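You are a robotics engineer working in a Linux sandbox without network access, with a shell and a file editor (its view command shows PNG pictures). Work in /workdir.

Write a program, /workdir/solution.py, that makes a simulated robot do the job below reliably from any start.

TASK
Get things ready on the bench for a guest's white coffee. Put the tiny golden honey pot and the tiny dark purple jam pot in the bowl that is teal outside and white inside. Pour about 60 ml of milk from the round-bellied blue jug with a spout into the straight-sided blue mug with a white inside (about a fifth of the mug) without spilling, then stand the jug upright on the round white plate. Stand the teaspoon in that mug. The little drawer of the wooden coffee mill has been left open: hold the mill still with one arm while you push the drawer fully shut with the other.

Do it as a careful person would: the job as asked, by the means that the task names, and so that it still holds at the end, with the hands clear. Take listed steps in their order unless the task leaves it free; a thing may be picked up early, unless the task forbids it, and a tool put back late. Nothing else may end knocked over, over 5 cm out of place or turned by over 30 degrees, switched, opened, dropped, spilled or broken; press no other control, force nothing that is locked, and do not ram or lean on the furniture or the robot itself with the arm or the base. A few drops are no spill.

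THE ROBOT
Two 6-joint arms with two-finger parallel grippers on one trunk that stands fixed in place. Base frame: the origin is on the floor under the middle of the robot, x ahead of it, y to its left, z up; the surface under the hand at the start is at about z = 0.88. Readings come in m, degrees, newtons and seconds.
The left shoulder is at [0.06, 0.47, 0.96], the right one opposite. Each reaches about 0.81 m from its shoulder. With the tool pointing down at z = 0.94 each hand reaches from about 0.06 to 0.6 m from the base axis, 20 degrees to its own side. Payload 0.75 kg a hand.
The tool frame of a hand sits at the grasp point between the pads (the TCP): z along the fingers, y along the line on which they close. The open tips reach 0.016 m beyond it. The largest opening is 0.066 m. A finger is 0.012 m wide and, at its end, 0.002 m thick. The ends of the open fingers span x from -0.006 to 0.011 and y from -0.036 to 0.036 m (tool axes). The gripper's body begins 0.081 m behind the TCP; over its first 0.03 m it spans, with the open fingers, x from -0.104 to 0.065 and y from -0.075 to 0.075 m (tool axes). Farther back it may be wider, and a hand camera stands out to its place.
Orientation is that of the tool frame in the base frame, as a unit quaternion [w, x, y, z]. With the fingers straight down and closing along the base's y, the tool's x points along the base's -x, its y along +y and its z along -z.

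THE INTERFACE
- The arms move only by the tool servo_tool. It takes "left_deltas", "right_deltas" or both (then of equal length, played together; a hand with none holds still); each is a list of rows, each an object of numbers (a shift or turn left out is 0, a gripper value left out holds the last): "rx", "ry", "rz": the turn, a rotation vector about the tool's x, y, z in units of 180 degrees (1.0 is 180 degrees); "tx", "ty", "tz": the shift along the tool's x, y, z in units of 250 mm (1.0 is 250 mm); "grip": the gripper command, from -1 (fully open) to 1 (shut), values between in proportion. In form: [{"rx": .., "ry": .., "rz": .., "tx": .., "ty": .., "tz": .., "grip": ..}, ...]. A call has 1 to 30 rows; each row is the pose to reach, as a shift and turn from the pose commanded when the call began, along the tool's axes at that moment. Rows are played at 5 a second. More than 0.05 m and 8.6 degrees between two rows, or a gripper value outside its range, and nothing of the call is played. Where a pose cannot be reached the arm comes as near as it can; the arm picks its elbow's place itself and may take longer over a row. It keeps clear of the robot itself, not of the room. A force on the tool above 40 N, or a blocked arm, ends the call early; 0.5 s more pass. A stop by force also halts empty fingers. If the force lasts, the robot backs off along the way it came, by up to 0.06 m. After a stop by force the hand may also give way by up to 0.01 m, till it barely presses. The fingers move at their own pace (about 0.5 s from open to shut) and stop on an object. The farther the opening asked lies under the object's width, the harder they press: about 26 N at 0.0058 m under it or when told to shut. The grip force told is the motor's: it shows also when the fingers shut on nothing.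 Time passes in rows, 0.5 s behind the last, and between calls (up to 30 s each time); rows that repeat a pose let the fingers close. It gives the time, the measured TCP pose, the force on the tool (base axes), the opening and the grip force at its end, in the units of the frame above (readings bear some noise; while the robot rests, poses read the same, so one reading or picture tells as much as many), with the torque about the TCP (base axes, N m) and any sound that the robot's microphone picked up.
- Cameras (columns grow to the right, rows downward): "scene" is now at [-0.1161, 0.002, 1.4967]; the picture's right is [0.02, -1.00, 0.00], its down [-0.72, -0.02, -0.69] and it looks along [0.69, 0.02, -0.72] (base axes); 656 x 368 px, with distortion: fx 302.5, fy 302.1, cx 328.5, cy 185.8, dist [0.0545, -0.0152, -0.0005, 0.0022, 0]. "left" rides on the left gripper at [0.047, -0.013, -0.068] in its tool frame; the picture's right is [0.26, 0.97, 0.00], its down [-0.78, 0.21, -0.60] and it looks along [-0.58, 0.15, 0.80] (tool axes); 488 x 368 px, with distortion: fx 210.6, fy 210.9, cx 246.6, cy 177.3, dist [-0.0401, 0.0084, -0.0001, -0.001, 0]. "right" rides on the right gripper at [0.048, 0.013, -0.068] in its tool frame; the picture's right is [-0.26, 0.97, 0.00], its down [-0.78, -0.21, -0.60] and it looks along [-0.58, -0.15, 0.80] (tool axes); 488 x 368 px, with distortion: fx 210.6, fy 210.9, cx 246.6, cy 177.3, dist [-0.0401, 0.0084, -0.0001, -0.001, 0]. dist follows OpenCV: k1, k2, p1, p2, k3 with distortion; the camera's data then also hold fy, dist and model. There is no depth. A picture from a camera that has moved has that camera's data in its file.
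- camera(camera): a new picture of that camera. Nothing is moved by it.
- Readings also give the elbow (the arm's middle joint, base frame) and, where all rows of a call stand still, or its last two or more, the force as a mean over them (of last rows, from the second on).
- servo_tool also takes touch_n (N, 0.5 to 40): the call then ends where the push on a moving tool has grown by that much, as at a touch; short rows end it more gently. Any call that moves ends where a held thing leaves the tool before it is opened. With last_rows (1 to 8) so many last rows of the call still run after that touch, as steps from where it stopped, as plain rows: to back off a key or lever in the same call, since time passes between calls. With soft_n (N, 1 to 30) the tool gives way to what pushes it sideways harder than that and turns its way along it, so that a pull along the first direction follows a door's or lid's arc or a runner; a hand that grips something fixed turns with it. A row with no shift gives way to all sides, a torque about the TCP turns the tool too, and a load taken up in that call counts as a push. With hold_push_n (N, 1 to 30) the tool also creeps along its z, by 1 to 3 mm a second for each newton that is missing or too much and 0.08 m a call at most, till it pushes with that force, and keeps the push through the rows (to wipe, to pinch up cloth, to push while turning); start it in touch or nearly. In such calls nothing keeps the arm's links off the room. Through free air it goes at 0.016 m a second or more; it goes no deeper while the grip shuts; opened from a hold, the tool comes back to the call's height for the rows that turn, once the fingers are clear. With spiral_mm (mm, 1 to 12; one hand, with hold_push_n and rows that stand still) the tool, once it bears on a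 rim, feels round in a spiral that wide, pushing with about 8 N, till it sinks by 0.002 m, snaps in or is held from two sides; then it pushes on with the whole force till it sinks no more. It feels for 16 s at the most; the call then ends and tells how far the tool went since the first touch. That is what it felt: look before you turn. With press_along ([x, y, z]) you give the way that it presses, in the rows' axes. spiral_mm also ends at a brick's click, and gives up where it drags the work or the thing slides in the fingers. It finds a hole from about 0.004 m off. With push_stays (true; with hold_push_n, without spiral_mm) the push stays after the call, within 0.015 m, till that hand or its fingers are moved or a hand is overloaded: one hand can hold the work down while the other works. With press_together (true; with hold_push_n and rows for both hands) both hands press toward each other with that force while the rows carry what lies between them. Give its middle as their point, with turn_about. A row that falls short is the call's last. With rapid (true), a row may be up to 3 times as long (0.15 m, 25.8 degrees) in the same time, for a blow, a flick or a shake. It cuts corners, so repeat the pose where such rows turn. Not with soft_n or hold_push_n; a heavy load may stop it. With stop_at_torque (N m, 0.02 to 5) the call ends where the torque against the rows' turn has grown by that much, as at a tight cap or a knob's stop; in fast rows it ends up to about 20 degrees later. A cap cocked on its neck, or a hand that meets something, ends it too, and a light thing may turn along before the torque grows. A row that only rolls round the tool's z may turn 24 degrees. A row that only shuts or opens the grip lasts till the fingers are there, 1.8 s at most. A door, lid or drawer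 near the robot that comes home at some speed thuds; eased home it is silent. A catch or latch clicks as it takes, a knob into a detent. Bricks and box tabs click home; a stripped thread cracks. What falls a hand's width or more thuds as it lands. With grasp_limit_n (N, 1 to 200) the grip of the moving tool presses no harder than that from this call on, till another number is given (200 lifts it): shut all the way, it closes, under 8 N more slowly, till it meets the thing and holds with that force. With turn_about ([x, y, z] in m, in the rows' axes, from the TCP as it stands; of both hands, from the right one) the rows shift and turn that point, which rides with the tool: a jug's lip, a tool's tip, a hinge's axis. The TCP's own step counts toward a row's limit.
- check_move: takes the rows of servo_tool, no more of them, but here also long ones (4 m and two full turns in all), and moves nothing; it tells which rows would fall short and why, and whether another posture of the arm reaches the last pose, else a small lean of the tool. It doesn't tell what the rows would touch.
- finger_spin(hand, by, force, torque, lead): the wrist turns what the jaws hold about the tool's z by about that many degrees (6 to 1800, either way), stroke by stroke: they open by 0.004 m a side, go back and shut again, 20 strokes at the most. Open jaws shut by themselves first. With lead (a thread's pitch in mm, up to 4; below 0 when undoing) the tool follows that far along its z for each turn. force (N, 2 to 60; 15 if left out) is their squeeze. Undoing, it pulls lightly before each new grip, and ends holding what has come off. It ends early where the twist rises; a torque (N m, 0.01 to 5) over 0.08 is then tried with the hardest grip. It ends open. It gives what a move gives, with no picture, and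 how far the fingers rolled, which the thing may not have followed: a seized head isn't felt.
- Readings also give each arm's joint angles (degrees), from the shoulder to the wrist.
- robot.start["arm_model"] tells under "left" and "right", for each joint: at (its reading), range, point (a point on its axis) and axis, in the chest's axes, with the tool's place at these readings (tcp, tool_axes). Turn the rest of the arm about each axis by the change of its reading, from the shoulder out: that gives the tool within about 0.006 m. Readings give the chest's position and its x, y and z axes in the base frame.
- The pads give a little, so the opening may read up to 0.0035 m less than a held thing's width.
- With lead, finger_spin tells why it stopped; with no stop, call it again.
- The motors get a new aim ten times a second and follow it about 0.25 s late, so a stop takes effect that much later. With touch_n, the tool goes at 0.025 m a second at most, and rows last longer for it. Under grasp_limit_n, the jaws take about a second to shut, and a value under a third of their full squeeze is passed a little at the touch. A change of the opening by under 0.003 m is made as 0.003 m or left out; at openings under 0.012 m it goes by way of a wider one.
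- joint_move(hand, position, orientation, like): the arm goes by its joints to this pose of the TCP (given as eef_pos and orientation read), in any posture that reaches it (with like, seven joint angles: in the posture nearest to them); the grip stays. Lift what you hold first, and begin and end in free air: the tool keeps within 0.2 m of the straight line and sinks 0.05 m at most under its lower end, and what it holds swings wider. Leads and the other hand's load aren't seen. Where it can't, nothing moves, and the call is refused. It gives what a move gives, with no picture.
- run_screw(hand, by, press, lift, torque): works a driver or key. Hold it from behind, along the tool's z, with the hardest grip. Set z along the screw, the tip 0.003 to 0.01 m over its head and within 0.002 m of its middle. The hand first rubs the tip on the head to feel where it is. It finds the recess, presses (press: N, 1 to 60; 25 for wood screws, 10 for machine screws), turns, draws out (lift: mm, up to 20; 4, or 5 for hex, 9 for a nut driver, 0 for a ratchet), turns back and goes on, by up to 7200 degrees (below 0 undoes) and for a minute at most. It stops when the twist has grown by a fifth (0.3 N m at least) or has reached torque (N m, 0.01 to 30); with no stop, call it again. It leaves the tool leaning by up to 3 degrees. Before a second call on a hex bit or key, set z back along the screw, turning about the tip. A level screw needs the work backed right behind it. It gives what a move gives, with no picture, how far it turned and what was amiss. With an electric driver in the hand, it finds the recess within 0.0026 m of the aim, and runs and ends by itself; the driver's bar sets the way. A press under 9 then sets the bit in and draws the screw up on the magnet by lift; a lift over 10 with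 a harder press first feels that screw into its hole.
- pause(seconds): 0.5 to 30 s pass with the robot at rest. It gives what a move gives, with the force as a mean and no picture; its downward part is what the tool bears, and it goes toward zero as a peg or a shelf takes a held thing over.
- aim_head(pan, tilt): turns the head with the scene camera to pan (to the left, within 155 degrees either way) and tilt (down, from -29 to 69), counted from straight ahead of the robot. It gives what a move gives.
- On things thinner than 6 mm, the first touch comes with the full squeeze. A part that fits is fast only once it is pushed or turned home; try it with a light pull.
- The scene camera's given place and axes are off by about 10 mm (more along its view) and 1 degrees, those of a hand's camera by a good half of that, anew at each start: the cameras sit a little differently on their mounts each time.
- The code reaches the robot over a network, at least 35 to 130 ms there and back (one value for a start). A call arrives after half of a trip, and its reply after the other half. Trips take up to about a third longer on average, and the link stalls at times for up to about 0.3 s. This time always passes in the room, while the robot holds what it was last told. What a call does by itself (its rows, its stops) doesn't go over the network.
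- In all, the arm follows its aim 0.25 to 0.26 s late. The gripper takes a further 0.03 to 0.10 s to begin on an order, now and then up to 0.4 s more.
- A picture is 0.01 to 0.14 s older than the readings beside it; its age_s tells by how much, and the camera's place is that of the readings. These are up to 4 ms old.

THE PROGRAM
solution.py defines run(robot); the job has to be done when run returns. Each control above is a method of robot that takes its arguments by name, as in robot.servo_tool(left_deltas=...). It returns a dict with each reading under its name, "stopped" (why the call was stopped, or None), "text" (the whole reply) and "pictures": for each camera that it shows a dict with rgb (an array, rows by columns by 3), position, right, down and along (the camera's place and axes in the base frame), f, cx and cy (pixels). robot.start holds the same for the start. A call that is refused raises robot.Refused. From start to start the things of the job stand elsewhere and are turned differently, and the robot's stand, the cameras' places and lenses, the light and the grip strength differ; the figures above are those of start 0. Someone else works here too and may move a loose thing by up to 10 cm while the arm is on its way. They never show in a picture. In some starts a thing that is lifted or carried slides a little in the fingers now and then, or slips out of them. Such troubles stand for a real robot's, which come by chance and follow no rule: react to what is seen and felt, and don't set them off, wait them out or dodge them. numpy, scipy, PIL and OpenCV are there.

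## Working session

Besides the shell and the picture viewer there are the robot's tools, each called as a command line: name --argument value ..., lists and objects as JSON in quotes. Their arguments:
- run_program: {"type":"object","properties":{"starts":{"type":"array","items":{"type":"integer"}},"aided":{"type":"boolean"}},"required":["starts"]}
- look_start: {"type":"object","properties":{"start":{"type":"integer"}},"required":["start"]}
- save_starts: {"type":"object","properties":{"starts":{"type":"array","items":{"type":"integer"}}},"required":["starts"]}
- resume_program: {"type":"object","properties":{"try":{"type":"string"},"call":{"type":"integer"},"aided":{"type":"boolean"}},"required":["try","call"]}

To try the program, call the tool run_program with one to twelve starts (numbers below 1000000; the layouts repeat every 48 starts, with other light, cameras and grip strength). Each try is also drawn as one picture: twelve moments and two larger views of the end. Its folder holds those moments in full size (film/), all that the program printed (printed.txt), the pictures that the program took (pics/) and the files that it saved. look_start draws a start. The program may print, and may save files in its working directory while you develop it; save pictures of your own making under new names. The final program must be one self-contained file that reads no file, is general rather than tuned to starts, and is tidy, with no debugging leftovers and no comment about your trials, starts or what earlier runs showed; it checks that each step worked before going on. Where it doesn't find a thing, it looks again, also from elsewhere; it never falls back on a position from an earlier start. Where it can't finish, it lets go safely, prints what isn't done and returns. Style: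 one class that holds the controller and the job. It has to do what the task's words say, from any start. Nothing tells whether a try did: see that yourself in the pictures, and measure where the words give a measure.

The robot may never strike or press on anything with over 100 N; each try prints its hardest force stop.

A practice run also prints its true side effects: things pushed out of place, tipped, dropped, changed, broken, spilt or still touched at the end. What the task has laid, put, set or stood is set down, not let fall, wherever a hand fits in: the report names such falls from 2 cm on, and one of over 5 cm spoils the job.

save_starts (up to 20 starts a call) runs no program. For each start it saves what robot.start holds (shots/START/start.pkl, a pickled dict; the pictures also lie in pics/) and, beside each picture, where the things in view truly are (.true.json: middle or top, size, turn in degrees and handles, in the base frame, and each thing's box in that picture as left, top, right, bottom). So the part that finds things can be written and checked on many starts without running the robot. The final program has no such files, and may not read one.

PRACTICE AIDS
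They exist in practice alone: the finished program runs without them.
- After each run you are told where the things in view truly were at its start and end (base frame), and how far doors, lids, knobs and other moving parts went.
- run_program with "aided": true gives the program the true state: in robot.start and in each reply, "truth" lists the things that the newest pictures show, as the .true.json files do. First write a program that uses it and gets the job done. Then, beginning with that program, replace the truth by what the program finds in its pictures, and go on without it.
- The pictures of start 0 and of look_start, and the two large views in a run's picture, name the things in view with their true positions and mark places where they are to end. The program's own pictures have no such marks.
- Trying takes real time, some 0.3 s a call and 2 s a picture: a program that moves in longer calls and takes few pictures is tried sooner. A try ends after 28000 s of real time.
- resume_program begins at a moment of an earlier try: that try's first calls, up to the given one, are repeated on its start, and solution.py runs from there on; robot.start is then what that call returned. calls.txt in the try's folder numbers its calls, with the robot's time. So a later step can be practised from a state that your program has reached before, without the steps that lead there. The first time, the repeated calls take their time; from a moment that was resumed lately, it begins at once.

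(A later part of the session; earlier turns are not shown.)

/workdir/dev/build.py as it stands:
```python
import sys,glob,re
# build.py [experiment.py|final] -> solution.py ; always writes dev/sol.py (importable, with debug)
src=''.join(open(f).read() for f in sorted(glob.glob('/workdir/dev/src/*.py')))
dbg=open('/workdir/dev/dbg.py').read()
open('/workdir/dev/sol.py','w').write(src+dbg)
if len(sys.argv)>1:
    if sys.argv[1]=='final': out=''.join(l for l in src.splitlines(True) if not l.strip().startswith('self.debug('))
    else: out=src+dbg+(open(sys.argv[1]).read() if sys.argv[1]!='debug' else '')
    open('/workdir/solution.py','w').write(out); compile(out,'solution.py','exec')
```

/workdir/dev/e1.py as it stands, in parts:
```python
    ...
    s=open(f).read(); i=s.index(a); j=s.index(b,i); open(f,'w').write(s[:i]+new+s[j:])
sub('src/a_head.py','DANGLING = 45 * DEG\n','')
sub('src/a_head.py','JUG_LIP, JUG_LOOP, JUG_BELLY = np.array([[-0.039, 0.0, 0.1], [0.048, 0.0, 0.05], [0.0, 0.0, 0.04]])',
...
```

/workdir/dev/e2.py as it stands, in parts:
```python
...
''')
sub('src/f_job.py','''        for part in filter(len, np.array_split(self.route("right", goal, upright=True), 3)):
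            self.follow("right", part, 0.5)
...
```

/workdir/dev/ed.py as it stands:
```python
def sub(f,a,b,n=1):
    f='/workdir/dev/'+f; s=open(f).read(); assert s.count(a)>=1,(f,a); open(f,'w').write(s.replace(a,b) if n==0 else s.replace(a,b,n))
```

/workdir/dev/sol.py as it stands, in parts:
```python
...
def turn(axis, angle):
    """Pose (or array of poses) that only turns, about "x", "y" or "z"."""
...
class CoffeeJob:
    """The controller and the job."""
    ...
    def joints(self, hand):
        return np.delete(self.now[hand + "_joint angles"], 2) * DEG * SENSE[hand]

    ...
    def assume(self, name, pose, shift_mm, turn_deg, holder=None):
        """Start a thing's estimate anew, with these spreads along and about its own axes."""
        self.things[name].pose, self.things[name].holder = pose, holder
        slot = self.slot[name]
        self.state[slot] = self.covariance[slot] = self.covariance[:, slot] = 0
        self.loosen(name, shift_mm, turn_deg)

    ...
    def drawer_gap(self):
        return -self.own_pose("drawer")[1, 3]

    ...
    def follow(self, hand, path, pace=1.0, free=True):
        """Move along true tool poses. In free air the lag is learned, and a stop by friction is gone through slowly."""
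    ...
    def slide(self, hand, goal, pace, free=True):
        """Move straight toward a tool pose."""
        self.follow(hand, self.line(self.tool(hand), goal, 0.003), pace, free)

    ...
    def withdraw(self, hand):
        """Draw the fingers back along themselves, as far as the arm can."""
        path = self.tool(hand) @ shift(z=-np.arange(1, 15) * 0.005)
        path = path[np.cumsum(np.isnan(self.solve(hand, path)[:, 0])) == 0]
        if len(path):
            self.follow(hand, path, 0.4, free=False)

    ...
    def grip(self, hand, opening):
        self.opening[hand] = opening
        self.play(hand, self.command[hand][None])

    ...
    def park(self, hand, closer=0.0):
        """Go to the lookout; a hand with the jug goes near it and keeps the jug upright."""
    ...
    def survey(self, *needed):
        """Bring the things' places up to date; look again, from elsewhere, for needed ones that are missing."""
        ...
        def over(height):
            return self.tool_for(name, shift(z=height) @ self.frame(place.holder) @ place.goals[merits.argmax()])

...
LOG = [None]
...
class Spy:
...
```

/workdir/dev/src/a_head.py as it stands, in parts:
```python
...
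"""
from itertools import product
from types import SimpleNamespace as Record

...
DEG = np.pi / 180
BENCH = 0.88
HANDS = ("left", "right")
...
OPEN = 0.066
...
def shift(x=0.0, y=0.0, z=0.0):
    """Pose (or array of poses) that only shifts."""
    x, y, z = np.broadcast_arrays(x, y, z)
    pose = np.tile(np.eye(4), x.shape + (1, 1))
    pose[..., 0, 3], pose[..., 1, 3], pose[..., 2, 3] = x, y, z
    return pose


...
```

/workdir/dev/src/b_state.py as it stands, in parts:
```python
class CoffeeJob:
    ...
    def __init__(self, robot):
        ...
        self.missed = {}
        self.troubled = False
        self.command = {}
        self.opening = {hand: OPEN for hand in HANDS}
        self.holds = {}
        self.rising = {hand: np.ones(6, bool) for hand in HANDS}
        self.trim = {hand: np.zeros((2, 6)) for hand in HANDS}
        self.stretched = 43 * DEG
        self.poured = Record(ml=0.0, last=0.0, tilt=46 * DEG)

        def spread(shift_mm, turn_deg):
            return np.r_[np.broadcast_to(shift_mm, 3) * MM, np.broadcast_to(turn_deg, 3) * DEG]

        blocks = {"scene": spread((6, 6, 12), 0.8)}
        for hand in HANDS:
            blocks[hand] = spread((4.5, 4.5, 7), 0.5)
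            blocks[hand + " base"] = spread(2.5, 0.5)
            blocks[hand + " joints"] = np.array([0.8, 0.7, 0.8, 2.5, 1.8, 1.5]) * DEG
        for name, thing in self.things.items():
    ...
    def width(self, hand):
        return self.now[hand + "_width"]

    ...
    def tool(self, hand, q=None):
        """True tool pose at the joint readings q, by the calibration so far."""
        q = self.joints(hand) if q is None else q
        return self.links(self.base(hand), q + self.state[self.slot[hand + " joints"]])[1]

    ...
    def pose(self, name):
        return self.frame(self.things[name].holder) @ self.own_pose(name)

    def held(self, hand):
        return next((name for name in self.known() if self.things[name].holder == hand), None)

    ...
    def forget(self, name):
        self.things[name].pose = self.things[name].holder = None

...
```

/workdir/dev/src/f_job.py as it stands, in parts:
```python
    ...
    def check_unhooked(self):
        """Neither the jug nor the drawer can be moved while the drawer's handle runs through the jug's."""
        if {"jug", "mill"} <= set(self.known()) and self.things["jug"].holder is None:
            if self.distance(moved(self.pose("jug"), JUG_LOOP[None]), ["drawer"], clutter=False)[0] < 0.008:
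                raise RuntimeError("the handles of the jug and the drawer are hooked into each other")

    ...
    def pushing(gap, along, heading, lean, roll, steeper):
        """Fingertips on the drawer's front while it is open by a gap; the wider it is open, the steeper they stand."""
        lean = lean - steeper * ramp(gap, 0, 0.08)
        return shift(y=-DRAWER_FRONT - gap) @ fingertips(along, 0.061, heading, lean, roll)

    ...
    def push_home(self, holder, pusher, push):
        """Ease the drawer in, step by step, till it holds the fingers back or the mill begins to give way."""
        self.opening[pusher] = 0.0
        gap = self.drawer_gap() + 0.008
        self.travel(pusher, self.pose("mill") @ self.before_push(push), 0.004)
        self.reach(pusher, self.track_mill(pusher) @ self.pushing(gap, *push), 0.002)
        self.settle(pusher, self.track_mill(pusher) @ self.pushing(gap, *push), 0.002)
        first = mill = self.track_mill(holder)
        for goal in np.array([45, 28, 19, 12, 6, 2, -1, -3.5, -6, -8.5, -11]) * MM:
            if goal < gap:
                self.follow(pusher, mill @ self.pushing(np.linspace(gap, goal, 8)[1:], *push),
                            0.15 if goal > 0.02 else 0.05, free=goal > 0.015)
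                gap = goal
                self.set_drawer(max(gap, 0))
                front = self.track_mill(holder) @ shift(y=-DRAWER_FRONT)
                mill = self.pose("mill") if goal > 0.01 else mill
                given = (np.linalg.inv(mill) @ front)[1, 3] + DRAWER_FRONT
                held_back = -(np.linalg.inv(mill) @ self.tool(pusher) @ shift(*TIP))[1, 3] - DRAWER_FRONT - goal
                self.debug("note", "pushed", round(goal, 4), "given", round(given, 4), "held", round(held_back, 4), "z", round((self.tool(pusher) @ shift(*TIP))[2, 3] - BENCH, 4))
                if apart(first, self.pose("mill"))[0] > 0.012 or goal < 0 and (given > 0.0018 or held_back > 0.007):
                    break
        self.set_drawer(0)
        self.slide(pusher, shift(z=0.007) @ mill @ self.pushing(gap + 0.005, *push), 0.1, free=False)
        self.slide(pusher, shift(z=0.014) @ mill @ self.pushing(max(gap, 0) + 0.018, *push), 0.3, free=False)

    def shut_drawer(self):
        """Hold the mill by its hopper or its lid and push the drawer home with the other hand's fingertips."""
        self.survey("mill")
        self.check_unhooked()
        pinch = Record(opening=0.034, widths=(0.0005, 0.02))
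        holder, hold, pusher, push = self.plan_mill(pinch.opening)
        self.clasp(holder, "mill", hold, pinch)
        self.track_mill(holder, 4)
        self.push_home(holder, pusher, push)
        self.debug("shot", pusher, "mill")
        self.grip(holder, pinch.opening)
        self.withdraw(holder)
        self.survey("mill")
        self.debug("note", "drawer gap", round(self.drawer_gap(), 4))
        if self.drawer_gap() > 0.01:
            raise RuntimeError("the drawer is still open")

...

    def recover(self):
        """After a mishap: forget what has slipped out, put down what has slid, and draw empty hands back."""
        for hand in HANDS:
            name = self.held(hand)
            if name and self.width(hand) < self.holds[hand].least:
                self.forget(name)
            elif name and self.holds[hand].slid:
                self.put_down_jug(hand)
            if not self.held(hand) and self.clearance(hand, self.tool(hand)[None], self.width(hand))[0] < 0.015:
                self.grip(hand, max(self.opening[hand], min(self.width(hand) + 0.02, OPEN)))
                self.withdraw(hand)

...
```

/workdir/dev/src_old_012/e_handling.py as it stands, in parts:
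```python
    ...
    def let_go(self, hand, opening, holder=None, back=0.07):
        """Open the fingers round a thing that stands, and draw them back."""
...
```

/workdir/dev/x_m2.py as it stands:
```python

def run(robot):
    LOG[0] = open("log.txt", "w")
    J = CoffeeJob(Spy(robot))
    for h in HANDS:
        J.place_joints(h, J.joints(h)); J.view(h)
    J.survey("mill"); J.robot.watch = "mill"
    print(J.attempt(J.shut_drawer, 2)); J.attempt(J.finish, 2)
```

resume_program --try "057_start298" --call 192 --aided true

```text
start 298: the program ran to its end; ended at 321 s after 99 calls; force stops 4, the hardest at 40 N; side effects: none; picture: runs/060_start298/film.png
truly, at the start (base frame, m): small honey pot middle [0.369, 0.308, 0.9], turned -39.0 degrees; bowl top [0.461, 0.47, 0.887], turned -47.0 degrees; small jam pot middle [0.488, 0.256, 0.9], turned 77.0 degrees; milk jug middle [0.381, 0.058, 0.93], turned -65.0 degrees; blue mug middle [0.461, -0.08, 0.924], turned 180.0 degrees; plate top [0.46, -0.26, 0.885], turned 0.0 degrees; coffee mill middle [0.55, 0.116, 0.978], turned -20.0 degrees; coffee mill drawer middle [0.525, 0.05, 0.921], slid to 0.06 (shut 0.0, open 0.075); teaspoon middle [0.37, -0.1, 0.887], turned -90.0 degrees; coffee mill crank middle [0.606, 0.095, 1.101], turned to 0.0 degrees (shut 0.0, open 360.0); plate middle [0.46, -0.26, 0.891], turned 0.0 degrees; teal breakfast bowl middle [0.461, 0.47, 0.911], turned -47.0 degrees; orange half middle [0.631, 0.288, 0.912], turned 8.0 degrees
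truly, at the end (base frame, m): small honey pot middle [0.475, 0.456, 0.908], turned -21.0 degrees; bowl top [0.461, 0.47, 0.887], turned -47.0 degrees; small jam pot middle [0.447, 0.485, 0.908], turned 152.0 degrees; milk jug middle [0.451, -0.247, 0.935], turned 122.0 degrees; blue mug middle [0.462, -0.08, 0.924], turned -180.0 degrees; plate top [0.46, -0.26, 0.885], turned 0.0 degrees; coffee mill middle [0.636, 0.13, 0.978], turned -34.0 degrees; coffee mill drawer middle [0.629, 0.12, 0.921], slid to 0.0012 (shut 0.0, open 0.075); teaspoon middle [0.458, -0.068, 0.952], turned -29.0 degrees; mug top [0.48, -0.08, 0.886], turned -180.0 degrees; teal breakfast bowl middle [0.461, 0.47, 0.911], turned -47.0 degrees; plate middle [0.46, -0.26, 0.891], turned 0.0 degrees; orange half middle [0.629, 0.371, 0.912], turned -67.0 degrees; orange half middle [0.631, 0.288, 0.912], turned 8.0 degrees
truly, parts that move: coffee mill drawer slides from 0 (shut) to 75 (open) mm: 60 at the start, -0 to 60.3 on the way, 1.2 at the end; coffee mill crank turns from 0 (shut) to 360 (open) degrees: 0 at the start, 0 to 0.3 on the way, 0.3 at the end
At 303 s: the right arm was stopped in row 3 (right hand): the force on the tool passed its limit at 40 N (the readings are from after the stop).
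At 310 s: the right arm was stopped in row 4 (right hand): the force on the tool passed its limit at 40 N (the readings are from after the stop).
False
```

```bash
cd /workdir; sed 's/stops so far.*//; s/: the force on the tool passed.*/ FORCE/' runs/060_start298/log.txt | grep -v "^    settle" | cut -c1-200 | sed -n 1,150p
```

```text
      #1 joint l n=0 t=246.5 p=[0.2607, 0.3636, 1.1644] w=0.0659 g=0.0 F=[1.8, -1.3, 6.4] q=[19, -28, 97, 11, 102, -42] 
  [1] t=246.5 cpu=1 left fingers:0.98 
  [2] t=246.5 cpu=1 left fingers:0.80 
  [3] t=246.5 cpu=1 left fingers:0.76 
      #3 joint r n=0 t=247.6 p=[0.2662, -0.3544, 1.1715] w=0.0659 g=0.2 F=[1.0, 0.1, 3.8] q=[19, -29, 97, 12, 98, -41] 
  [4] t=247.6 cpu=1 right fingers:0.57 
  [5] t=247.6 cpu=1 right fingers:0.56 
  [6] t=247.6 cpu=1 scene  
  [7] t=247.6 cpu=3 scene bowl:0.68 drawer:0.75 mill:0.92 mug:0.92 plate:0.82 GONE jug
  [8] t=247.6 cpu=3 left bowl:0.50 drawer:0.72 mill:0.67 mug:0.78 plate:0.72 
  [9] t=247.6 cpu=3 right bowl:0.58 mill:0.61 mug:0.91 plate:0.83 
  [10] t=247.6 cpu=7 scene  
  [11] t=247.6 cpu=7 left bowl:0.48 drawer:0.72 mill:0.67 mug:0.77 plate:0.72 spoon:0.73 
  [12] t=247.6 cpu=7 right bowl:0.62 mill:0.63 mug:0.91 plate:0.80 GONE spoon
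  [13] t=247.6 cpu=7 scene drawer:0.73 mill:0.89 
  [14] t=247.6 cpu=7 left drawer:0.67 mill:0.65 
  [15] t=247.6 cpu=7 right mill:0.64 
  places plate=[ 458. -263.]/0 bowl=[472. 468.]/0 mug=[481. -84.]/180 mill=[644. 122.]/-29 drawer=[615.  71.]/-29 spoon=[190. 116.]/-90
  [16] t=247.6 cpu=7 right fingers:0.52 GONE fingers
  [17] t=247.6 cpu=8 scene bowl:0.67 drawer:0.75 mill:0.89 mug:0.91 plate:0.82 
  [18] t=247.6 cpu=8 scene  
  [19] t=247.6 cpu=8 left bowl:0.52 drawer:0.72 mill:0.65 mug:0.78 plate:0.74 spoon:0.68 
  [20] t=247.6 cpu=8 right bowl:0.64 mill:0.64 mug:0.90 plate:0.81 
  [21] t=247.6 cpu=10 scene  
  [22] t=247.6 cpu=10 left bowl:0.51 drawer:0.72 mill:0.65 mug:0.78 plate:0.74 spoon:0.65 
  [23] t=247.6 cpu=10 right bowl:0.64 mill:0.64 mug:0.89 plate:0.81 
  [24] t=247.6 cpu=10 scene drawer:0.81 mill:0.88 
  [25] t=247.6 cpu=10 left drawer:0.71 mill:0.65 
  [26] t=247.6 cpu=10 right mill:0.62 
  places plate=[ 458. -264.]/0 bowl=[472. 468.]/0 mug=[481. -84.]/180 mill=[644. 122.]/-29 drawer=[615.  71.]/-29 spoon=[189. 122.]/-90
 t=247.6 mill plan 0.0101 left [[0.646, -0.354, -0.676], [-0.037, -0.038, 0.165]] 0.0 [ 75.  60. 315.  25.]
      #11 servo l n=11 t=260.5 p=[0.5605, 0.1479, 1.0729] w=0.0339 g=0.1 F=[-19.5, 9.3, -6.0] q=[25, 24, 65, 28, 56, -67] 
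        TRUE e mill [0.639, 0.128, 0.978] y-28.0 t0 drawer 0.06  crank 0.3
  [27] t=260.5 cpu=11 left drawer:0.88 mill:0.49 
      #13 servo l n=1 t=261.6 p=[0.566, 0.1458, 1.0771] w=0.0339 g=0.1 F=[-21.0, 7.7, -8.1] q=[25, 25, 62, 30, 58, -68] 
        TRUE e mill [0.639, 0.128, 0.978] y-28.0 t0 drawer 0.06  crank 0.3
      #14 servo l n=2 t=262.7 p=[0.5768, 0.1299, 1.0575] w=0.0339 g=0.1 F=[-20.0, 11.1, -5.0] q=[26, 29, 60, 29, 56, -68] 
        TRUE e mill [0.639, 0.128, 0.978] y-28.0 t0 drawer 0.06  crank 0.3
      #15 servo l n=1 t=263.7 p=[0.5778, 0.1277, 1.0569] w=0.0339 g=0.1 F=[-21.0, 11.3, -8.5] q=[26, 29, 59, 28, 56, -67] 
        TRUE e mill [0.639, 0.128, 0.978] y-28.0 t0 drawer 0.06  crank 0.3
      #16 servo l n=1 t=264.8 p=[0.575, 0.1266, 1.0627] w=0.0339 g=0.0 F=[9.3, -5.6, -1.3] q=[26, 29, 59, 29, 56, -68] 
        TRUE e mill [0.639, 0.128, 0.978] y-28.0 t0 drawer 0.06  crank 0.3
      #17 servo l n=1 t=265.7 p=[0.5762, 0.1275, 1.0564] w=0.0339 g=0.0 F=[4.3, -2.5, 6.3] q=[26, 29, 60, 29, 55, -68] 
        TRUE e mill [0.639, 0.128, 0.978] y-28.0 t0 drawer 0.06  crank 0.3
  [28] t=265.7 cpu=11 left drawer:0.86 mill:0.45 mug:0.68 
      #19 servo l n=2 t=266.9 p=[0.5863, 0.1099, 1.0316] w=0.0339 g=0.0 F=[-21.1, 12.2, -5.5] q=[28, 34, 56, 28, 54, -66] 
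        TRUE e mill [0.639, 0.128, 0.978] y-28.0 t0 drawer 0.06  crank 0.3
      #20 servo l n=1 t=267.9 p=[0.5897, 0.1081, 1.0416] w=0.0339 g=0.1 F=[-0.5, 1.2, -8.8] q=[28, 34, 54, 27, 54, -66] 
        TRUE e mill [0.639, 0.128, 0.978] y-28.0 t0 drawer 0.06  crank 0.3
      #21 servo l n=1 t=268.8 p=[0.5895, 0.1078, 1.0452] w=0.0339 g=0.2 F=[15.9, -7.8, 0.5] q=[28, 34, 55, 28, 54, -66] 
        TRUE e mill [0.639, 0.128, 0.978] y-28.0 t0 drawer 0.06  crank 0.3
      #22 servo l n=1 t=269.6 p=[0.5874, 0.1084, 1.0338] w=0.0339 g=0.0 F=[5.6, -2.9, 7.1] q=[28, 34, 56, 28, 54, -66] 
        TRUE e mill [0.639, 0.128, 0.978] y-28.0 t0 drawer 0.06  crank 0.3
  [29] t=269.6 cpu=11 left drawer:0.90 
      #24 servo l n=1 t=270.7 p=[0.5891, 0.1117, 1.0338] w=0.0339 g=0.1 F=[-2.0, -0.3, -9.2] q=[27, 34, 56, 28, 54, -66] 
        TRUE e mill [0.639, 0.128, 0.978] y-28.0 t0 drawer 0.06  crank 0.3
      #25 servo l n=1 t=271.6 p=[0.5883, 0.1114, 1.0382] w=0.0339 g=0.1 F=[-2.7, 1.0, -8.3] q=[27, 34, 56, 28, 55, -67] 
        TRUE e mill [0.639, 0.128, 0.978] y-28.0 t0 drawer 0.06  crank 0.3
      #26 servo l n=1 t=272.6 p=[0.5887, 0.1124, 1.0391] w=0.0038 g=33.6 F=[10.9, -5.6, 0.6] q=[27, 34, 56, 28, 55, -66] 
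        TRUE e mill [0.641, 0.125, 0.978] y-33.0 t0 drawer 0.0601  crank 0.2
 t=272.6 gripped mill 0.0038 33.6
  [30] t=272.6 cpu=11 left drawer:0.79 mug:0.53 
      #28 servo r n=14 t=276.3 p=[0.5539, -0.0007, 0.9668] w=0.0 g=26.1 F=[-24.9, -24.6, -5.4] q=[45, 52, 32, -4, 62, -40] 
        TRUE e mill [0.641, 0.125, 0.978] y-33.0 t0 drawer 0.0601  crank 0.2
  [31] t=276.3 cpu=11 right drawer:0.63 mill:0.78 
      #30 servo r n=3 t=277.8 p=[0.5554, 0.0038, 0.9629] w=0.0 g=0.0 F=[-20.2, -20.3, -6.9] q=[45, 51, 35, -4, 58, -41] stopped in row 3 (right hand) FORCE
        TRUE e mill [0.641, 0.125, 0.978] y-33.0 t0 drawer 0.0601  crank 0.2
      #31 joint r n=0 t=278.7 p=[0.5554, 0.0035, 0.965] w=0.0 g=0.0 F=[-20.2, -20.2, -7.5] q=[45, 51, 35, -4, 59, -41]  
        TRUE e mill [0.641, 0.125, 0.978] y-33.0 t0 drawer 0.0601  crank 0.2
      #32 servo r n=3 t=280.0 p=[0.5616, 0.0144, 0.967] w=0.0 g=0.0 F=[19.7, 18.4, 4.8] q=[45, 51, 36, -3, 53, -42]  
        TRUE e mill [0.641, 0.125, 0.978] y-33.0 t0 drawer 0.0601  crank 0.2
      #33 servo r n=1 t=280.9 p=[0.559, 0.0141, 0.9436] w=0.0 g=0.1 F=[5.5, 6.9, 6.8] q=[45, 52, 38, -2, 52, -42]  
        TRUE e mill [0.641, 0.125, 0.978] y-33.0 t0 drawer 0.06  crank 0.2
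      #34 servo r n=2 t=281.9 p=[0.5602, 0.014, 0.9502] w=0.0 g=0.0 F=[-5.6, -5.5, -9.4] q=[45, 52, 37, -2, 53, -42]  
        TRUE e mill [0.641, 0.125, 0.978] y-33.0 t0 drawer 0.0603  crank 0.2
  [32] t=281.9 cpu=12 right drawer:0.52 mill:0.83 
  [33] t=281.9 cpu=12 left  
      #37 servo r n=9 t=283.7 p=[0.561, 0.0163, 0.9456] w=0.0 g=0.2 F=[-1.1, -1.4, -2.3] q=[45, 51, 39, -2, 51, -42] stopped in row 4 (right hand) FORCE
        TRUE e mill [0.641, 0.125, 0.978] y-33.0 t0 drawer 0.0603  crank 0.2
      #38 joint r n=0 t=284.6 p=[0.5607, 0.0159, 0.9453] w=0.0 g=0.2 F=[8.4, 8.2, 0.9] q=[45, 51, 39, -2, 51, -42]  
        TRUE e mill [0.641, 0.125, 0.978] y-33.0 t0 drawer 0.0603  crank 0.2
      #39 servo r n=13 t=287.9 p=[0.5701, 0.031, 0.9489] w=0.0 g=0.0 F=[9.7, 8.2, 9.0] q=[45, 52, 40, -3, 43, -42]  
        TRUE e mill [0.641, 0.125, 0.978] y-33.0 t0 drawer 0.045  crank 0.2
  [34] t=287.9 cpu=12 left  
 t=287.9 pushed 0.045 given 0.0 held 0.0011 z 0.0607
      #41 servo r n=7 t=290.1 p=[0.5755, 0.0465, 0.9429] w=0.0 g=0.1 F=[-12.4, -14.3, 1.3] q=[46, 54, 39, -4, 37, -40]  
        TRUE e mill [0.641, 0.125, 0.978] y-33.0 t0 drawer 0.0284  crank 0.2
  [35] t=290.1 cpu=12 left  
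 t=290.1 pushed 0.028 given 0.0 held 0.0014 z 0.0555
      #43 servo r n=12 t=293.4 p=[0.582, 0.0535, 0.9464] w=0.0 g=0.1 F=[-15.9, -18.7, 0.9] q=[46, 55, 38, -5, 34, -40]  
        TRUE e mill [0.641, 0.126, 0.978] y-33.0 t0 drawer 0.0189  crank 0.2
  [36] t=293.4 cpu=12 left  
 t=293.4 pushed 0.019 given 0.0 held 0.0006 z 0.0598
      #45 servo r n=9 t=296.1 p=[0.5847, 0.0605, 0.9462] w=0.0 g=0.0 F=[-23.7, -25.3, -0.3] q=[46, 56, 37, -5, 31, -40]  
        TRUE e mill [0.641, 0.126, 0.978] y-33.0 t0 drawer 0.0109  crank 0.2
  [37] t=296.1 cpu=12 left  
 t=296.1 pushed 0.012 given 0.0 held -0.0005 z 0.0599
      #47 servo r n=8 t=298.5 p=[0.5879, 0.0643, 0.9452] w=0.0 g=0.1 F=[-24.2, -26.0, -0.1] q=[46, 57, 37, -6, 29, -38]  
        TRUE e mill [0.641, 0.126, 0.978] y-33.0 t0 drawer 0.006  crank 0.2
  [38] t=298.5 cpu=12 left  
 t=298.5 pushed 0.006 given 0.0 held 0.0004 z 0.0591
      #49 servo r n=6 t=300.6 p=[0.5905, 0.0685, 0.9482] w=0.0 g=0.1 F=[-6.9, -8.9, 2.9] q=[46, 58, 36, -6, 27, -38]  
        TRUE e mill [0.641, 0.126, 0.978] y-33.0 t0 drawer 0.001  crank 0.2
  [39] t=300.6 cpu=12 left  
 t=300.6 pushed 0.002 given 0.0 held -0.0008 z 0.062
      #51 servo r n=3 t=302.3 p=[0.591, 0.0694, 0.9447] w=0.0 g=0.1 F=[5.8, 5.5, 2.2] q=[46, 58, 36, -6, 27, -38] stopped in row 3 (right hand) FORCE
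        TRUE e mill [0.641, 0.126, 0.978] y-33.0 t0 drawer -0.0  crank 0.2
      #52 joint r n=0 t=303.2 p=[0.5914, 0.0694, 0.9441] w=0.0 g=0.1 F=[19.0, 19.9, 1.1] q=[46, 58, 36, -7, 27, -38]  
        TRUE e mill [0.641, 0.126, 0.978] y-33.0 t0 drawer -0.0  crank 0.2
 t=303.2 TROUBLE the right arm was stopped in row 3 (right hand) FORCE
      #53 servo l n=1 t=304.4 p=[0.5888, 0.1133, 1.0393] w=0.0237 g=0.0 F=[10.9, -4.3, 4.4] q=[27, 33, 56, 28, 54, -66]  
        TRUE e mill [0.641, 0.126, 0.978] y-33.0 t0 drawer -0.0  crank 0.2
      #54 servo l n=6 t=306.3 p=[0.5645, 0.1579, 1.0673] w=0.0237 g=0.0 F=[21.3, -9.1, 4.5] q=[24, 24, 65, 29, 58, -68]  
        TRUE e mill [0.635, 0.13, 0.978] y-34.0 t0 drawer 0.0  crank -0.0
      #55 servo r n=1 t=308.2 p=[0.5953, 0.0666, 0.9505] w=0.0198 g=0.0 F=[2.3, 0.2, 3.3] q=[46, 58, 36, -7, 26, -38]  
        TRUE e mill [0.636, 0.13, 0.978] y-34.0 t0 drawer -0.0  crank 0.3
      #56 servo r n=7 t=309.5 p=[0.5911, 0.0643, 0.9605] w=0.0198 g=0.1 F=[-24.9, -26.4, -1.9] q=[46, 55, 40, -7, 24, -38] stopped in row 4 (right hand) FORCE
        TRUE e mill [0.636, 0.13, 0.978] y-34.0 t0 drawer 0.0012  crank 0.3
      #57 joint r n=0 t=310.4 p=[0.5916, 0.0647, 0.9611] w=0.0198 g=0.0 F=[20.0, 20.2, 1.3] q=[46, 55, 40, -7, 24, -38]  
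        TRUE e mill [0.636, 0.13, 0.978] y-34.0 t0 drawer 0.0012  crank 0.3
 t=310.4 TROUBLE the right arm was stopped in row 4 (right hand) FORCE
      #58 servo l n=11 t=313.3 p=[0.2699, 0.3585, 1.1556] w=0.0237 g=0.1 F=[8.8, -4.3, 9.2] q=[19, -26, 98, 11, 100, -40]  
        TRUE e mill [0.636, 0.13, 0.978] y-34.0 t0 drawer 0.0012  crank 0.3
      #59 servo l n=1 t=314.9 p=[0.2687, 0.3599, 1.1551] w=0.0656 g=0.0 F=[8.5, -4.7, 9.1] q=[19, -26, 98, 10, 100, -40]  
        TRUE e mill [0.636, 0.13, 0.978] y-34.0 t0 drawer 0.0012  crank 0.3
      #60 servo r n=16 t=318.8 p=[0.2675, -0.3554, 1.1696] w=0.0198 g=0.1 F=[9.0, 5.2, 10.2] q=[20, -29, 98, 11, 97, -40]  
        TRUE e mill [0.636, 0.13, 0.978] y-34.0 t0 drawer 0.0012
      #61 servo r n=1 t=320.7 p=[0.2671, -0.3566, 1.1693] w=0.0659 g=0.0 F=[0.9, 1.1, 2.5] q=[20, -29, 98, 11, 98, -40]  
        TRUE e mill [0.636, 0.13, 0.978] y-34.0 t0 drawer 0.0012
```

```bash
cd /workdir/dev; cp -r src src_old_057; cat > e_tmp.py <<'E'
from ed import sub
sub('src/a_head.py','from itertools import product\n','from contextlib import suppress\nfrom itertools import product\n')
sub('src/b_state.py','''        self.poured = Record(ml=0.0, last=0.0, tilt=46 * DEG)
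''','''        self.poured = Record(ml=0.0, last=0.0, tilt=46 * DEG)
        self.pushed_home = False
''')
sub('src/f_job.py','''        """Ease the drawer in, step by step, till it holds the fingers back or the mill begins to give way."""
''','''        """Ease the drawer in, step by step, till it holds the fingers back or the mill begins to give way.

        The last steps may be stopped by a stretched arm's friction or lie beyond reach; the next one then takes over.
        """
''')
sub('src/f_job.py','''                self.follow(pusher, mill @ self.pushing(np.linspace(gap, goal, 8)[1:], *push),
                            0.15 if goal > 0.02 else 0.05, free=goal > 0.015)
''','''                way = mill @ self.pushing(np.linspace(gap, goal, 8)[1:], *push)
                if goal > 0.015:
                    self.follow(pusher, way, 0.15 if goal > 0.02 else 0.05)
                else:
                    with suppress(RuntimeError):
                        self.follow(pusher, way, 0.05, free=False)
''')
sub('src/f_job.py','''        self.slide(pusher, shift(z=0.007) @ mill @ self.pushing(gap + 0.005, *push), 0.1, free=False)
        self.slide(pusher, shift(z=0.014) @ mill @ self.pushing(max(gap, 0) + 0.018, *push), 0.3, free=False)
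''','''        self.pushed_home = True
        with suppress(RuntimeError):
            self.slide(pusher, shift(z=0.007) @ mill @ self.pushing(gap + 0.005, *push), 0.1, free=False)
        self.slide(pusher, shift(z=0.014) @ mill @ self.pushing(max(gap, 0) + 0.018, *push), 0.3)
''')
sub('src/f_job.py','''        self.survey("mill")
        self.check_unhooked()
''','''        self.survey("mill")
        if self.pushed_home and self.drawer_gap() <= 0.01:
            return
        self.check_unhooked()
''')
sub('src/f_job.py','''    def recover(self):
        """After a mishap: forget what has slipped out, put down what has slid, and draw empty hands back."""
        for hand in HANDS:
            name = self.held(hand)
            if name and self.width(hand) < self.holds[hand].least:
                self.forget(name)
''','''    def let_go(self, hand):
        """Free fingers that have lost their hold; what they have caught again by an edge is lowered first."""
        height, caught = self.pose(self.held(hand))[2, 3] - BENCH, self.width(hand) > 0.001
        if caught and height > 0.02:
            with suppress(RuntimeError):
                self.slide(hand, shift(z=0.02 - height) @ self.tool(hand), 0.12, free=False)
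        self.forget(self.held(hand))
        self.grip(hand, min(self.width(hand) + 0.02, OPEN))
        if caught or height < 0.06:
            self.withdraw(hand)

    def recover(self):
        """After a mishap: let go of what has slipped, put down what has slid, and draw empty hands back."""
        for hand in HANDS:
            name = self.held(hand)
            if name and self.width(hand) < self.holds[hand].least:
                self.let_go(hand)
''')
E
PYTHONPATH=. python3 e_tmp.py; grep -n "def forget" -A6 src/b_state.py; python3 build.py x_m2.py
```

```text
111:    def forget(self, name):
112-        self.things[name].pose = self.things[name].holder = None
113-
114-    def loosen(self, name, shift_mm, turn_deg):
115-        spread = np.r_[np.broadcast_to(shift_mm, 3) * MM, np.broadcast_to(turn_deg, 3) * DEG]
116-        self.covariance[self.slot[name], self.slot[name]] += spread ** 2 + 1e-12
117-
```

resume_program --try "057_start298" --call 192 --aided true

```text
start 298: the program ran to its end; ended at 325 s after 92 calls; force stops 2, the hardest at 40 N; side effects: none; picture: runs/061_start298/film.png
truly, at the start (base frame, m): small honey pot middle [0.369, 0.308, 0.9], turned -39.0 degrees; bowl top [0.461, 0.47, 0.887], turned -47.0 degrees; small jam pot middle [0.488, 0.256, 0.9], turned 77.0 degrees; milk jug middle [0.381, 0.058, 0.93], turned -65.0 degrees; blue mug middle [0.461, -0.08, 0.924], turned 180.0 degrees; plate top [0.46, -0.26, 0.885], turned 0.0 degrees; coffee mill middle [0.55, 0.116, 0.978], turned -20.0 degrees; coffee mill drawer middle [0.525, 0.05, 0.921], slid to 0.06 (shut 0.0, open 0.075); teaspoon middle [0.37, -0.1, 0.887], turned -90.0 degrees; coffee mill crank middle [0.606, 0.095, 1.101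], turned to 0.0 degrees (shut 0.0, open 360.0); plate middle [0.46, -0.26, 0.891], turned 0.0 degrees; teal breakfast bowl middle [0.461, 0.47, 0.911], turned -47.0 degrees; orange half middle [0.631, 0.288, 0.912], turned 8.0 degrees
truly, at the end (base frame, m): small honey pot middle [0.475, 0.456, 0.908], turned -21.0 degrees; bowl top [0.461, 0.47, 0.887], turned -47.0 degrees; small jam pot middle [0.447, 0.485, 0.908], turned 152.0 degrees; milk jug middle [0.451, -0.247, 0.935], turned 122.0 degrees; blue mug middle [0.461, -0.08, 0.924], turned -180.0 degrees; plate top [0.46, -0.26, 0.885], turned 0.0 degrees; coffee mill middle [0.642, 0.128, 0.978], turned -31.0 degrees; coffee mill drawer middle [0.633, 0.112, 0.921], slid to 0.0074 (shut 0.0, open 0.075); teaspoon middle [0.469, -0.073, 0.941], turned -29.0 degrees; mug top [0.48, -0.08, 0.886], turned -180.0 degrees; plate middle [0.46, -0.26, 0.891], turned 0.0 degrees; teal breakfast bowl middle [0.461, 0.47, 0.911], turned -47.0 degrees
truly, parts that move: coffee mill drawer slides from 0 (shut) to 75 (open) mm: 60 at the start, 5.1 to 60 on the way, 7.4 at the end; coffee mill crank turns from 0 (shut) to 360 (open) degrees: 0 at the start, 0 to 0.3 on the way, 0.2 at the end
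True
```

```bash
cd /workdir; sed 's/stops so far.*//; s/: the force on the tool passed.*/ FORCE/' runs/061_start298/log.txt | grep -v "^    settle" | cut -c1-200 | awk '/mill plan/{f=1} f' | awk '/mill plan/{print} /gripped/{g=1} g'
```

```text
 t=247.5 mill plan 0.0101 left [[0.533, -0.509, -0.676], [-0.046, -0.027, 0.165]] -0.029 [ 60.  60. 270.  25.]
 t=265.8 gripped mill 0.0064 33.2
  [30] t=265.8 cpu=11 left  
      #20 servo r n=15 t=269.7 p=[0.5348, 0.0131, 0.9646] w=0.0 g=25.5 F=[-22.7, -25.7, -5.1] q=[49, 52, 32, -13, 64, -69] 
        TRUE e mill [0.641, 0.126, 0.978] y-31.0 t0 drawer 0.06  crank 0.2
  [31] t=269.7 cpu=11 right drawer:0.81 mill:0.62 
      #22 servo r n=2 t=271.3 p=[0.5351, 0.0248, 0.9513] w=0.0 g=0.0 F=[-5.5, -5.7, -2.6] q=[50, 51, 37, -16, 57, -65] stopped in row 2 (right hand) FORCE
        TRUE e mill [0.641, 0.126, 0.978] y-31.0 t0 drawer 0.06  crank 0.2
      #23 joint r n=0 t=272.2 p=[0.5351, 0.0248, 0.9524] w=0.0 g=0.1 F=[-11.3, -14.5, -5.4] q=[50, 51, 37, -16, 58, -65]  
        TRUE e mill [0.641, 0.126, 0.978] y-31.0 t0 drawer 0.06  crank 0.2
      #24 servo r n=1 t=273.2 p=[0.5357, 0.0242, 0.9517] w=0.0 g=0.0 F=[11.0, 12.1, -2.9] q=[50, 51, 37, -16, 57, -65]  
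        TRUE e mill [0.641, 0.126, 0.978] y-31.0 t0 drawer 0.06  crank 0.2
  [32] t=273.2 cpu=12 right drawer:0.88 mill:0.59 
      #26 servo r n=1 t=274.3 p=[0.5401, 0.0303, 0.9545] w=0.0 g=0.0 F=[-20.5, -27.4, -4.3] q=[50, 52, 36, -16, 56, -64]  
        TRUE e mill [0.641, 0.126, 0.978] y-31.0 t0 drawer 0.06  crank 0.2
      #27 servo r n=1 t=275.3 p=[0.5364, 0.0271, 0.9518] w=0.0 g=0.0 F=[24.0, 28.4, 0.4] q=[50, 52, 36, -16, 57, -65]  
        TRUE e mill [0.641, 0.126, 0.978] y-31.0 t0 drawer 0.06  crank 0.2
  [33] t=275.3 cpu=12 left  
      #29 servo r n=9 t=277.9 p=[0.5442, 0.0432, 0.9356] w=0.0 g=0.0 F=[-18.4, -24.3, -0.4] q=[51, 54, 37, -21, 50, -60]  
        TRUE e mill [0.641, 0.126, 0.978] y-31.0 t0 drawer 0.0494  crank 0.2
  [34] t=277.9 cpu=12 left  
 t=277.9 pushed 0.045 given 0.0 held 0.0043 z 0.0463
      #31 servo r n=9 t=280.5 p=[0.5562, 0.0635, 0.9638] w=0.0 g=0.1 F=[-19.1, -26.6, -1.4] q=[52, 55, 35, -26, 43, -56]  
        TRUE e mill [0.641, 0.126, 0.978] y-31.0 t0 drawer 0.0274  crank 0.2
  [35] t=280.5 cpu=12 left  
 t=280.5 pushed 0.028 given 0.0 held -0.0038 z 0.076
      #33 servo r n=15 t=284.3 p=[0.5597, 0.0697, 0.9629] w=0.0 g=0.1 F=[-15.7, -20.9, 5.0] q=[52, 56, 34, -30, 41, -53]  
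        TRUE e mill [0.641, 0.126, 0.978] y-31.0 t0 drawer 0.0266  crank 0.2
  [36] t=284.3 cpu=12 left  
 t=284.3 pushed 0.019 given 0.0 held -0.0024 z 0.0757
      #35 servo r n=14 t=287.9 p=[0.5626, 0.0751, 0.9622] w=0.0 g=0.1 F=[-13.7, -20.6, 10.0] q=[52, 57, 33, -32, 39, -52]  
        TRUE e mill [0.641, 0.126, 0.978] y-31.0 t0 drawer 0.0204  crank 0.2
  [37] t=287.9 cpu=12 left  
 t=287.9 pushed 0.012 given 0.0 held -0.0018 z 0.0764
      #37 servo r n=13 t=291.3 p=[0.5655, 0.0804, 0.9617] w=0.0 g=0.1 F=[-13.2, -20.6, 10.5] q=[53, 59, 31, -34, 38, -50]  
        TRUE e mill [0.641, 0.126, 0.978] y-31.0 t0 drawer 0.0141  crank 0.2
  [38] t=291.3 cpu=12 left  
 t=291.3 pushed 0.006 given 0.0 held -0.0018 z 0.0761
      #39 servo r n=12 t=294.6 p=[0.5677, 0.0842, 0.9615] w=0.0 g=0.0 F=[-14.4, -22.0, 10.8] q=[53, 60, 30, -35, 37, -49]  
        TRUE e mill [0.641, 0.126, 0.978] y-31.0 t0 drawer 0.0093  crank 0.2
  [39] t=294.6 cpu=12 left  
 t=294.6 pushed 0.002 given 0.0 held -0.0026 z 0.0763
      #41 servo r n=11 t=297.6 p=[0.5684, 0.0858, 0.9614] w=0.0 g=0.1 F=[-15.3, -22.8, 9.2] q=[53, 60, 29, -36, 37, -49]  
        TRUE e mill [0.641, 0.126, 0.978] y-31.0 t0 drawer 0.0077  crank 0.2
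  [40] t=297.6 cpu=12 left  
 t=297.6 pushed -0.001 given 0.0 held -0.0011 z 0.0754
      #43 servo r n=10 t=300.4 p=[0.5698, 0.0877, 0.9613] w=0.0 g=0.2 F=[-10.6, -15.1, 11.8] q=[53, 62, 27, -35, 38, -50]  
        TRUE e mill [0.641, 0.126, 0.978] y-31.0 t0 drawer 0.0053  crank 0.2
  [41] t=300.4 cpu=12 left  
 t=300.4 pushed -0.0035 given 0.0 held -0.0012 z 0.0762
      #45 servo r n=10 t=303.2 p=[0.5711, 0.0895, 0.9609] w=0.0 g=0.2 F=[-15.8, -23.9, 10.7] q=[53, 64, 23, -34, 40, -52]  
        TRUE e mill [0.642, 0.128, 0.978] y-31.0 t0 drawer 0.0051  crank 0.2
  [42] t=303.2 cpu=12 left  
 t=303.2 pushed -0.006 given 0.0 held -0.0011 z 0.0753
  [43] t=303.2 cpu=12 left  
 t=303.2 pushed -0.0085 given 0.0 held 0.0014 z 0.0753
  [44] t=303.2 cpu=12 left  
 t=303.2 pushed -0.011 given 0.0 held 0.0039 z 0.0753
      #49 servo r n=3 t=305.1 p=[0.571, 0.0893, 0.9609] w=0.0 g=0.1 F=[-13.0, -21.2, 8.1] q=[53, 65, 20, -33, 42, -53]  
        TRUE e mill [0.642, 0.128, 0.978] y-31.0 t0 drawer 0.0054  crank 0.2
      #50 servo r n=6 t=307.0 p=[0.559, 0.0684, 0.9623] w=0.0 g=0.0 F=[14.2, 20.4, -4.5] q=[52, 57, 32, -28, 44, -55]  
        TRUE e mill [0.642, 0.128, 0.978] y-31.0 t0 drawer 0.0074  crank 0.2
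      #52 servo l n=1 t=308.2 p=[0.5892, 0.1246, 1.0371] w=0.0342 g=0.0 F=[-8.0, 3.7, -3.2] q=[23, 40, 46, 37, 68, -81]  
        TRUE e mill [0.642, 0.128, 0.978] y-31.0 t0 drawer 0.0074  crank 0.2
      #53 servo l n=7 t=310.4 p=[0.5735, 0.1779, 1.0901] w=0.0342 g=0.1 F=[26.1, -9.2, 7.7] q=[18, 31, 51, 38, 74, -82]  
        TRUE e mill [0.642, 0.128, 0.978] y-31.0 t0 drawer 0.0074  crank 0.2
      #54 servo l n=11 t=313.3 p=[0.2587, 0.3629, 1.1733] w=0.0342 g=0.0 F=[8.6, -2.7, 7.4] q=[18, -29, 96, 11, 101, -40]  
        TRUE e mill [0.642, 0.128, 0.978] y-31.0 t0 drawer 0.0074  crank 0.2
      #55 servo l n=1 t=314.4 p=[0.2582, 0.3632, 1.1731] w=0.0659 g=0.0 F=[8.1, -4.5, 8.5] q=[18, -29, 96, 11, 101, -40]  
        TRUE e mill [0.642, 0.128, 0.978] y-31.0 t0 drawer 0.0074  crank 0.2
      #56 servo r n=15 t=315.5 p=[0.5578, 0.0614, 0.973] w=0.0 g=0.1 F=[-19.2, -28.0, -4.7] q=[52, 54, 36, -28, 42, -54] stopped in row 2 (right hand) FORCE
        TRUE e mill [0.642, 0.128, 0.978] y-31.0 t0 drawer 0.0074  crank 0.2
      #57 joint r n=0 t=316.4 p=[0.5574, 0.0616, 0.9668] w=0.0 g=0.1 F=[14.8, 22.2, 3.2] q=[52, 54, 36, -28, 43, -54]  
        TRUE e mill [0.642, 0.128, 0.978] y-31.0 t0 drawer 0.0074  crank 0.2
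      #58 servo r n=27 t=322.5 p=[0.2676, -0.3585, 1.1662] w=0.0 g=0.1 F=[0.5, 2.7, -9.0] q=[18, -28, 98, 12, 98, -42]  
        TRUE e mill [0.642, 0.128, 0.978] y-31.0 t0 drawer 0.0074
      #59 servo r n=1 t=324.6 p=[0.2677, -0.3589, 1.1664] w=0.0659 g=0.1 F=[-1.0, -2.2, -2.5] q=[18, -28, 98, 12, 98, -42]  
        TRUE e mill [0.642, 0.128, 0.978] y-31.0 t0 drawer 0.0074
  [46] t=324.6 cpu=13 right fingers:0.57 GONE fingers
  [47] t=324.6 cpu=13 scene bowl:0.68 mill:0.92 mug:0.86 plate:0.81 
  [48] t=324.6 cpu=13 scene  
  [49] t=324.6 cpu=13 left bowl:0.56 mill:0.76 mug:0.79 plate:0.79 
  [50] t=324.6 cpu=13 right bowl:0.67 jug:0.48 mill:0.77 mug:0.84 plate:0.80 
  [51] t=324.6 cpu=14 scene  
  [52] t=324.6 cpu=14 left bowl:0.56 mill:0.76 mug:0.79 plate:0.79 
  [53] t=324.6 cpu=14 right bowl:0.67 jug:0.47 mill:0.75 mug:0.84 plate:0.79 
  [54] t=324.6 cpu=14 scene mill:0.95 
  [55] t=324.6 cpu=14 left mill:0.78 
  [56] t=324.6 cpu=15 right mill:0.75 
  places plate=[ 461. -266.]/0 bowl=[474. 466.]/-0 mug=[483. -86.]/179 jug=[665. 577.]/-152 mill=[650. 120.]/-32 drawer=[646. 114.]/-32 spoon=[283.  16.]/-102
 t=324.6 drawer gap 0.0066
```

```bash
cd /workdir; grep -h "drawer gap" runs/0[45]*/log.txt | awk '{print $NF*1000}' | sort -n | awk '{a[NR]=$1} END{print NR; for(i=1;i<=NR;i++) printf "%s ", a[i]; print ""}'; python3 - <<'E'
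import glob,re,numpy as np
Z=[]
for f in sorted(glob.glob('runs/05[0-8]*/log.txt')):
    z=[(float(m[1]),float(m[2]),float(m[3])) for m in re.finditer(r'pushed (\S+) given \S+ held (\S+) z (\S+)',open(f).read())]
    if z: z=np.array(z); Z.append((z[:,2].min(),z[:,2].max(),z[-1,0],z[-1,1]))
Z=np.array(Z)*1e3; print(len(Z)); print(np.sort(Z[:,0]).round()); print(np.sort(Z[:,1]).round()); print(np.sort(Z[:,2]))
E
grep -n "drawer" dev/src/a_head.py dev/src/b_state.py dev/src/c_vision.py; sed -n '/def locate/,/^    def [a-z]*(/p' dev/src/c_vision.py | head -70
```

```text
70
1.9 2.1 2.2 2.2 2.7 2.9 2.9 3 3 3 3 3 3 3 3 3 3 3 3 3 3 3 3 3 3 3 3 3 3 3 3 3 3 3 3 3.1 3.1 3.1 3.2 3.2 3.5 3.6 3.6 3.7 3.8 3.9 4.1 4.1 4.1 4.2 4.2 4.4 4.5 4.6 4.6 4.7 4.9 4.9 5 5 5 5.1 5.2 5.3 5.3 5.4 5.5 5.6 5.7 5.7 
40
[54. 55. 56. 56. 56. 56. 57. 57. 57. 57. 58. 58. 58. 58. 58. 58. 58. 59.
 59. 59. 59. 59. 59. 59. 59. 59. 59. 59. 59. 59. 59. 59. 60. 60. 60. 60.
 60. 60. 60. 60.]
[61. 61. 61. 61. 62. 62. 62. 62. 62. 62. 62. 62. 62. 62. 62. 62. 62. 62.
 63. 63. 63. 63. 63. 63. 63. 63. 63. 63. 63. 64. 64. 64. 64. 64. 64. 65.
 65. 66. 67. 70.]
[-11.  -11.  -11.  -11.  -11.  -11.  -11.  -11.   -8.5  -8.5  -8.5  -8.5
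  -8.5  -8.5  -8.5  -8.5  -8.5  -8.5  -8.5  -8.5  -8.5  -8.5  -8.5  -6.
  -6.   -6.   -6.   -6.   -6.   -6.   -3.5  -3.5  -3.5  -3.5  -3.5  -1.
  -1.   -1.   -1.   -1. ]
dev/src/a_head.py:163:    drawer_handle = [(-20, -60, 50), (-20, -80, 50), (-13, -88, 50), (13, -88, 50), (20, -80, 50),
dev/src/a_head.py:197:        "drawer": Record(
dev/src/a_head.py:199:            + tube("any", drawer_handle, 4),
dev/src/c_vision.py:132:        if name == "drawer":
dev/src/c_vision.py:277:                hulls = self.scenery(view, ["mill", "drawer"] if name == "mill" else [name])
dev/src/c_vision.py:302:        spotted += ["drawer"] * ("mill" in spotted)
dev/src/c_vision.py:404:            pieces = [("wood", moved(self.own_pose("drawer"), self.things["drawer"].pieces[0][1]))] + pieces
dev/src/c_vision.py:432:    def set_drawer(self, gap):
dev/src/c_vision.py:433:        self.assume("drawer", shift(y=-gap), (0, 2, 0), 0, holder="mill")
dev/src/c_vision.py:435:    def drawer_gap(self):
dev/src/c_vision.py:436:        return -self.own_pose("drawer")[1, 3]
dev/src/c_vision.py:438:    def measure_drawer(self, views):
dev/src/c_vision.py:439:        """Find the gap by which the drawer stands open, as the one that explains the views best."""
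dev/src/c_vision.py:442:            self.set_drawer(gap)
dev/src/c_vision.py:444:        self.debug("drawer", (np.array(merits) - max(merits)).round(2))
dev/src/c_vision.py:445:        self.set_drawer(gaps[np.argmax(merits)] + 0.003)
dev/src/c_vision.py:502:            self.set_drawer(0.75 * DRAWER_TRAVEL)
dev/src/c_vision.py:514:            self.measure_drawer(views)
    def locate(self, views):
        """Find whatever is unknown or has moved, in a view of the head and views of the hands."""
        for name in self.register(views[0]).gone:
            self.things[name].pose = None
        lost = [name for name, thing in self.things.items() if thing.pose is None and thing.blob]
        large = [name for name in lost if self.things[name].blob[2] > 30]
        if "mill" in lost:
            self.set_drawer(0.75 * DRAWER_TRAVEL)
        for names, usable in ((large, views[:1]), (lost, views)):
            found = [name for name in names if self.things[name].pose is None and self.search(usable, name)]
            self.register(views[0], found)
            for view in views[1:]:
                self.register(view)
            for name in [name for name in found if name in large]:
                if name in views[0].gone and not any(name in view.seen for view in views[1:]):
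                    self.things[name].pose = None
                elif self.things[name].turns > 1:
                    self.orient(views, name)
        if "mill" in self.known():
            self.measure_drawer(views)
```

```bash
cd /workdir; grep -l "mill is not where" runs/*/printed.txt | wc -l; grep -h "is not where" runs/0[45]*/printed.txt | sed 's/At [0-9]* s: //' | sort | uniq -c; grep -h "left the tool\|slipped" runs/0[45]*/printed.txt | sed 's/At [0-9]* s: //; s/row [0-9]*//' | sort | uniq -c; cd dev; cat > x_lg.py <<'E'

def run(robot):
    LOG[0] = open("log.txt", "w")
    J = CoffeeJob(Spy(robot)); J.robot.watch = "jug"
    for h in HANDS: J.command[h] = J.joints(h)
    J.opening["left"] = 0.0; J.rising["left"] = np.array([1, 0, 0, 1, 1, 1], bool)
    own = np.linalg.inv(J.tool("left")) @ shift(0.29, 0.064, BENCH + 0.03) @ turn("z", 90 * DEG)
    J.assume("jug", own, 2, 2, holder="left")
    J.holds["left"] = Record(least=0.05, width=0.0595, grasp=np.linalg.inv(own), slid=False)
    J.recover(); J.park("left")
E
python3 build.py x_lg.py
```

```text
16
     17 the honey is not where it was.
      9 the jam is not where it was.
      6 the mill is not where it was.
      3 the spoon is not where it was.
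      1 stopped in  (left hand): the held thing left the tool; the commanded pose is now the measured one
      4 the left arm was stopped in  (left hand): the held thing left the tool.
```

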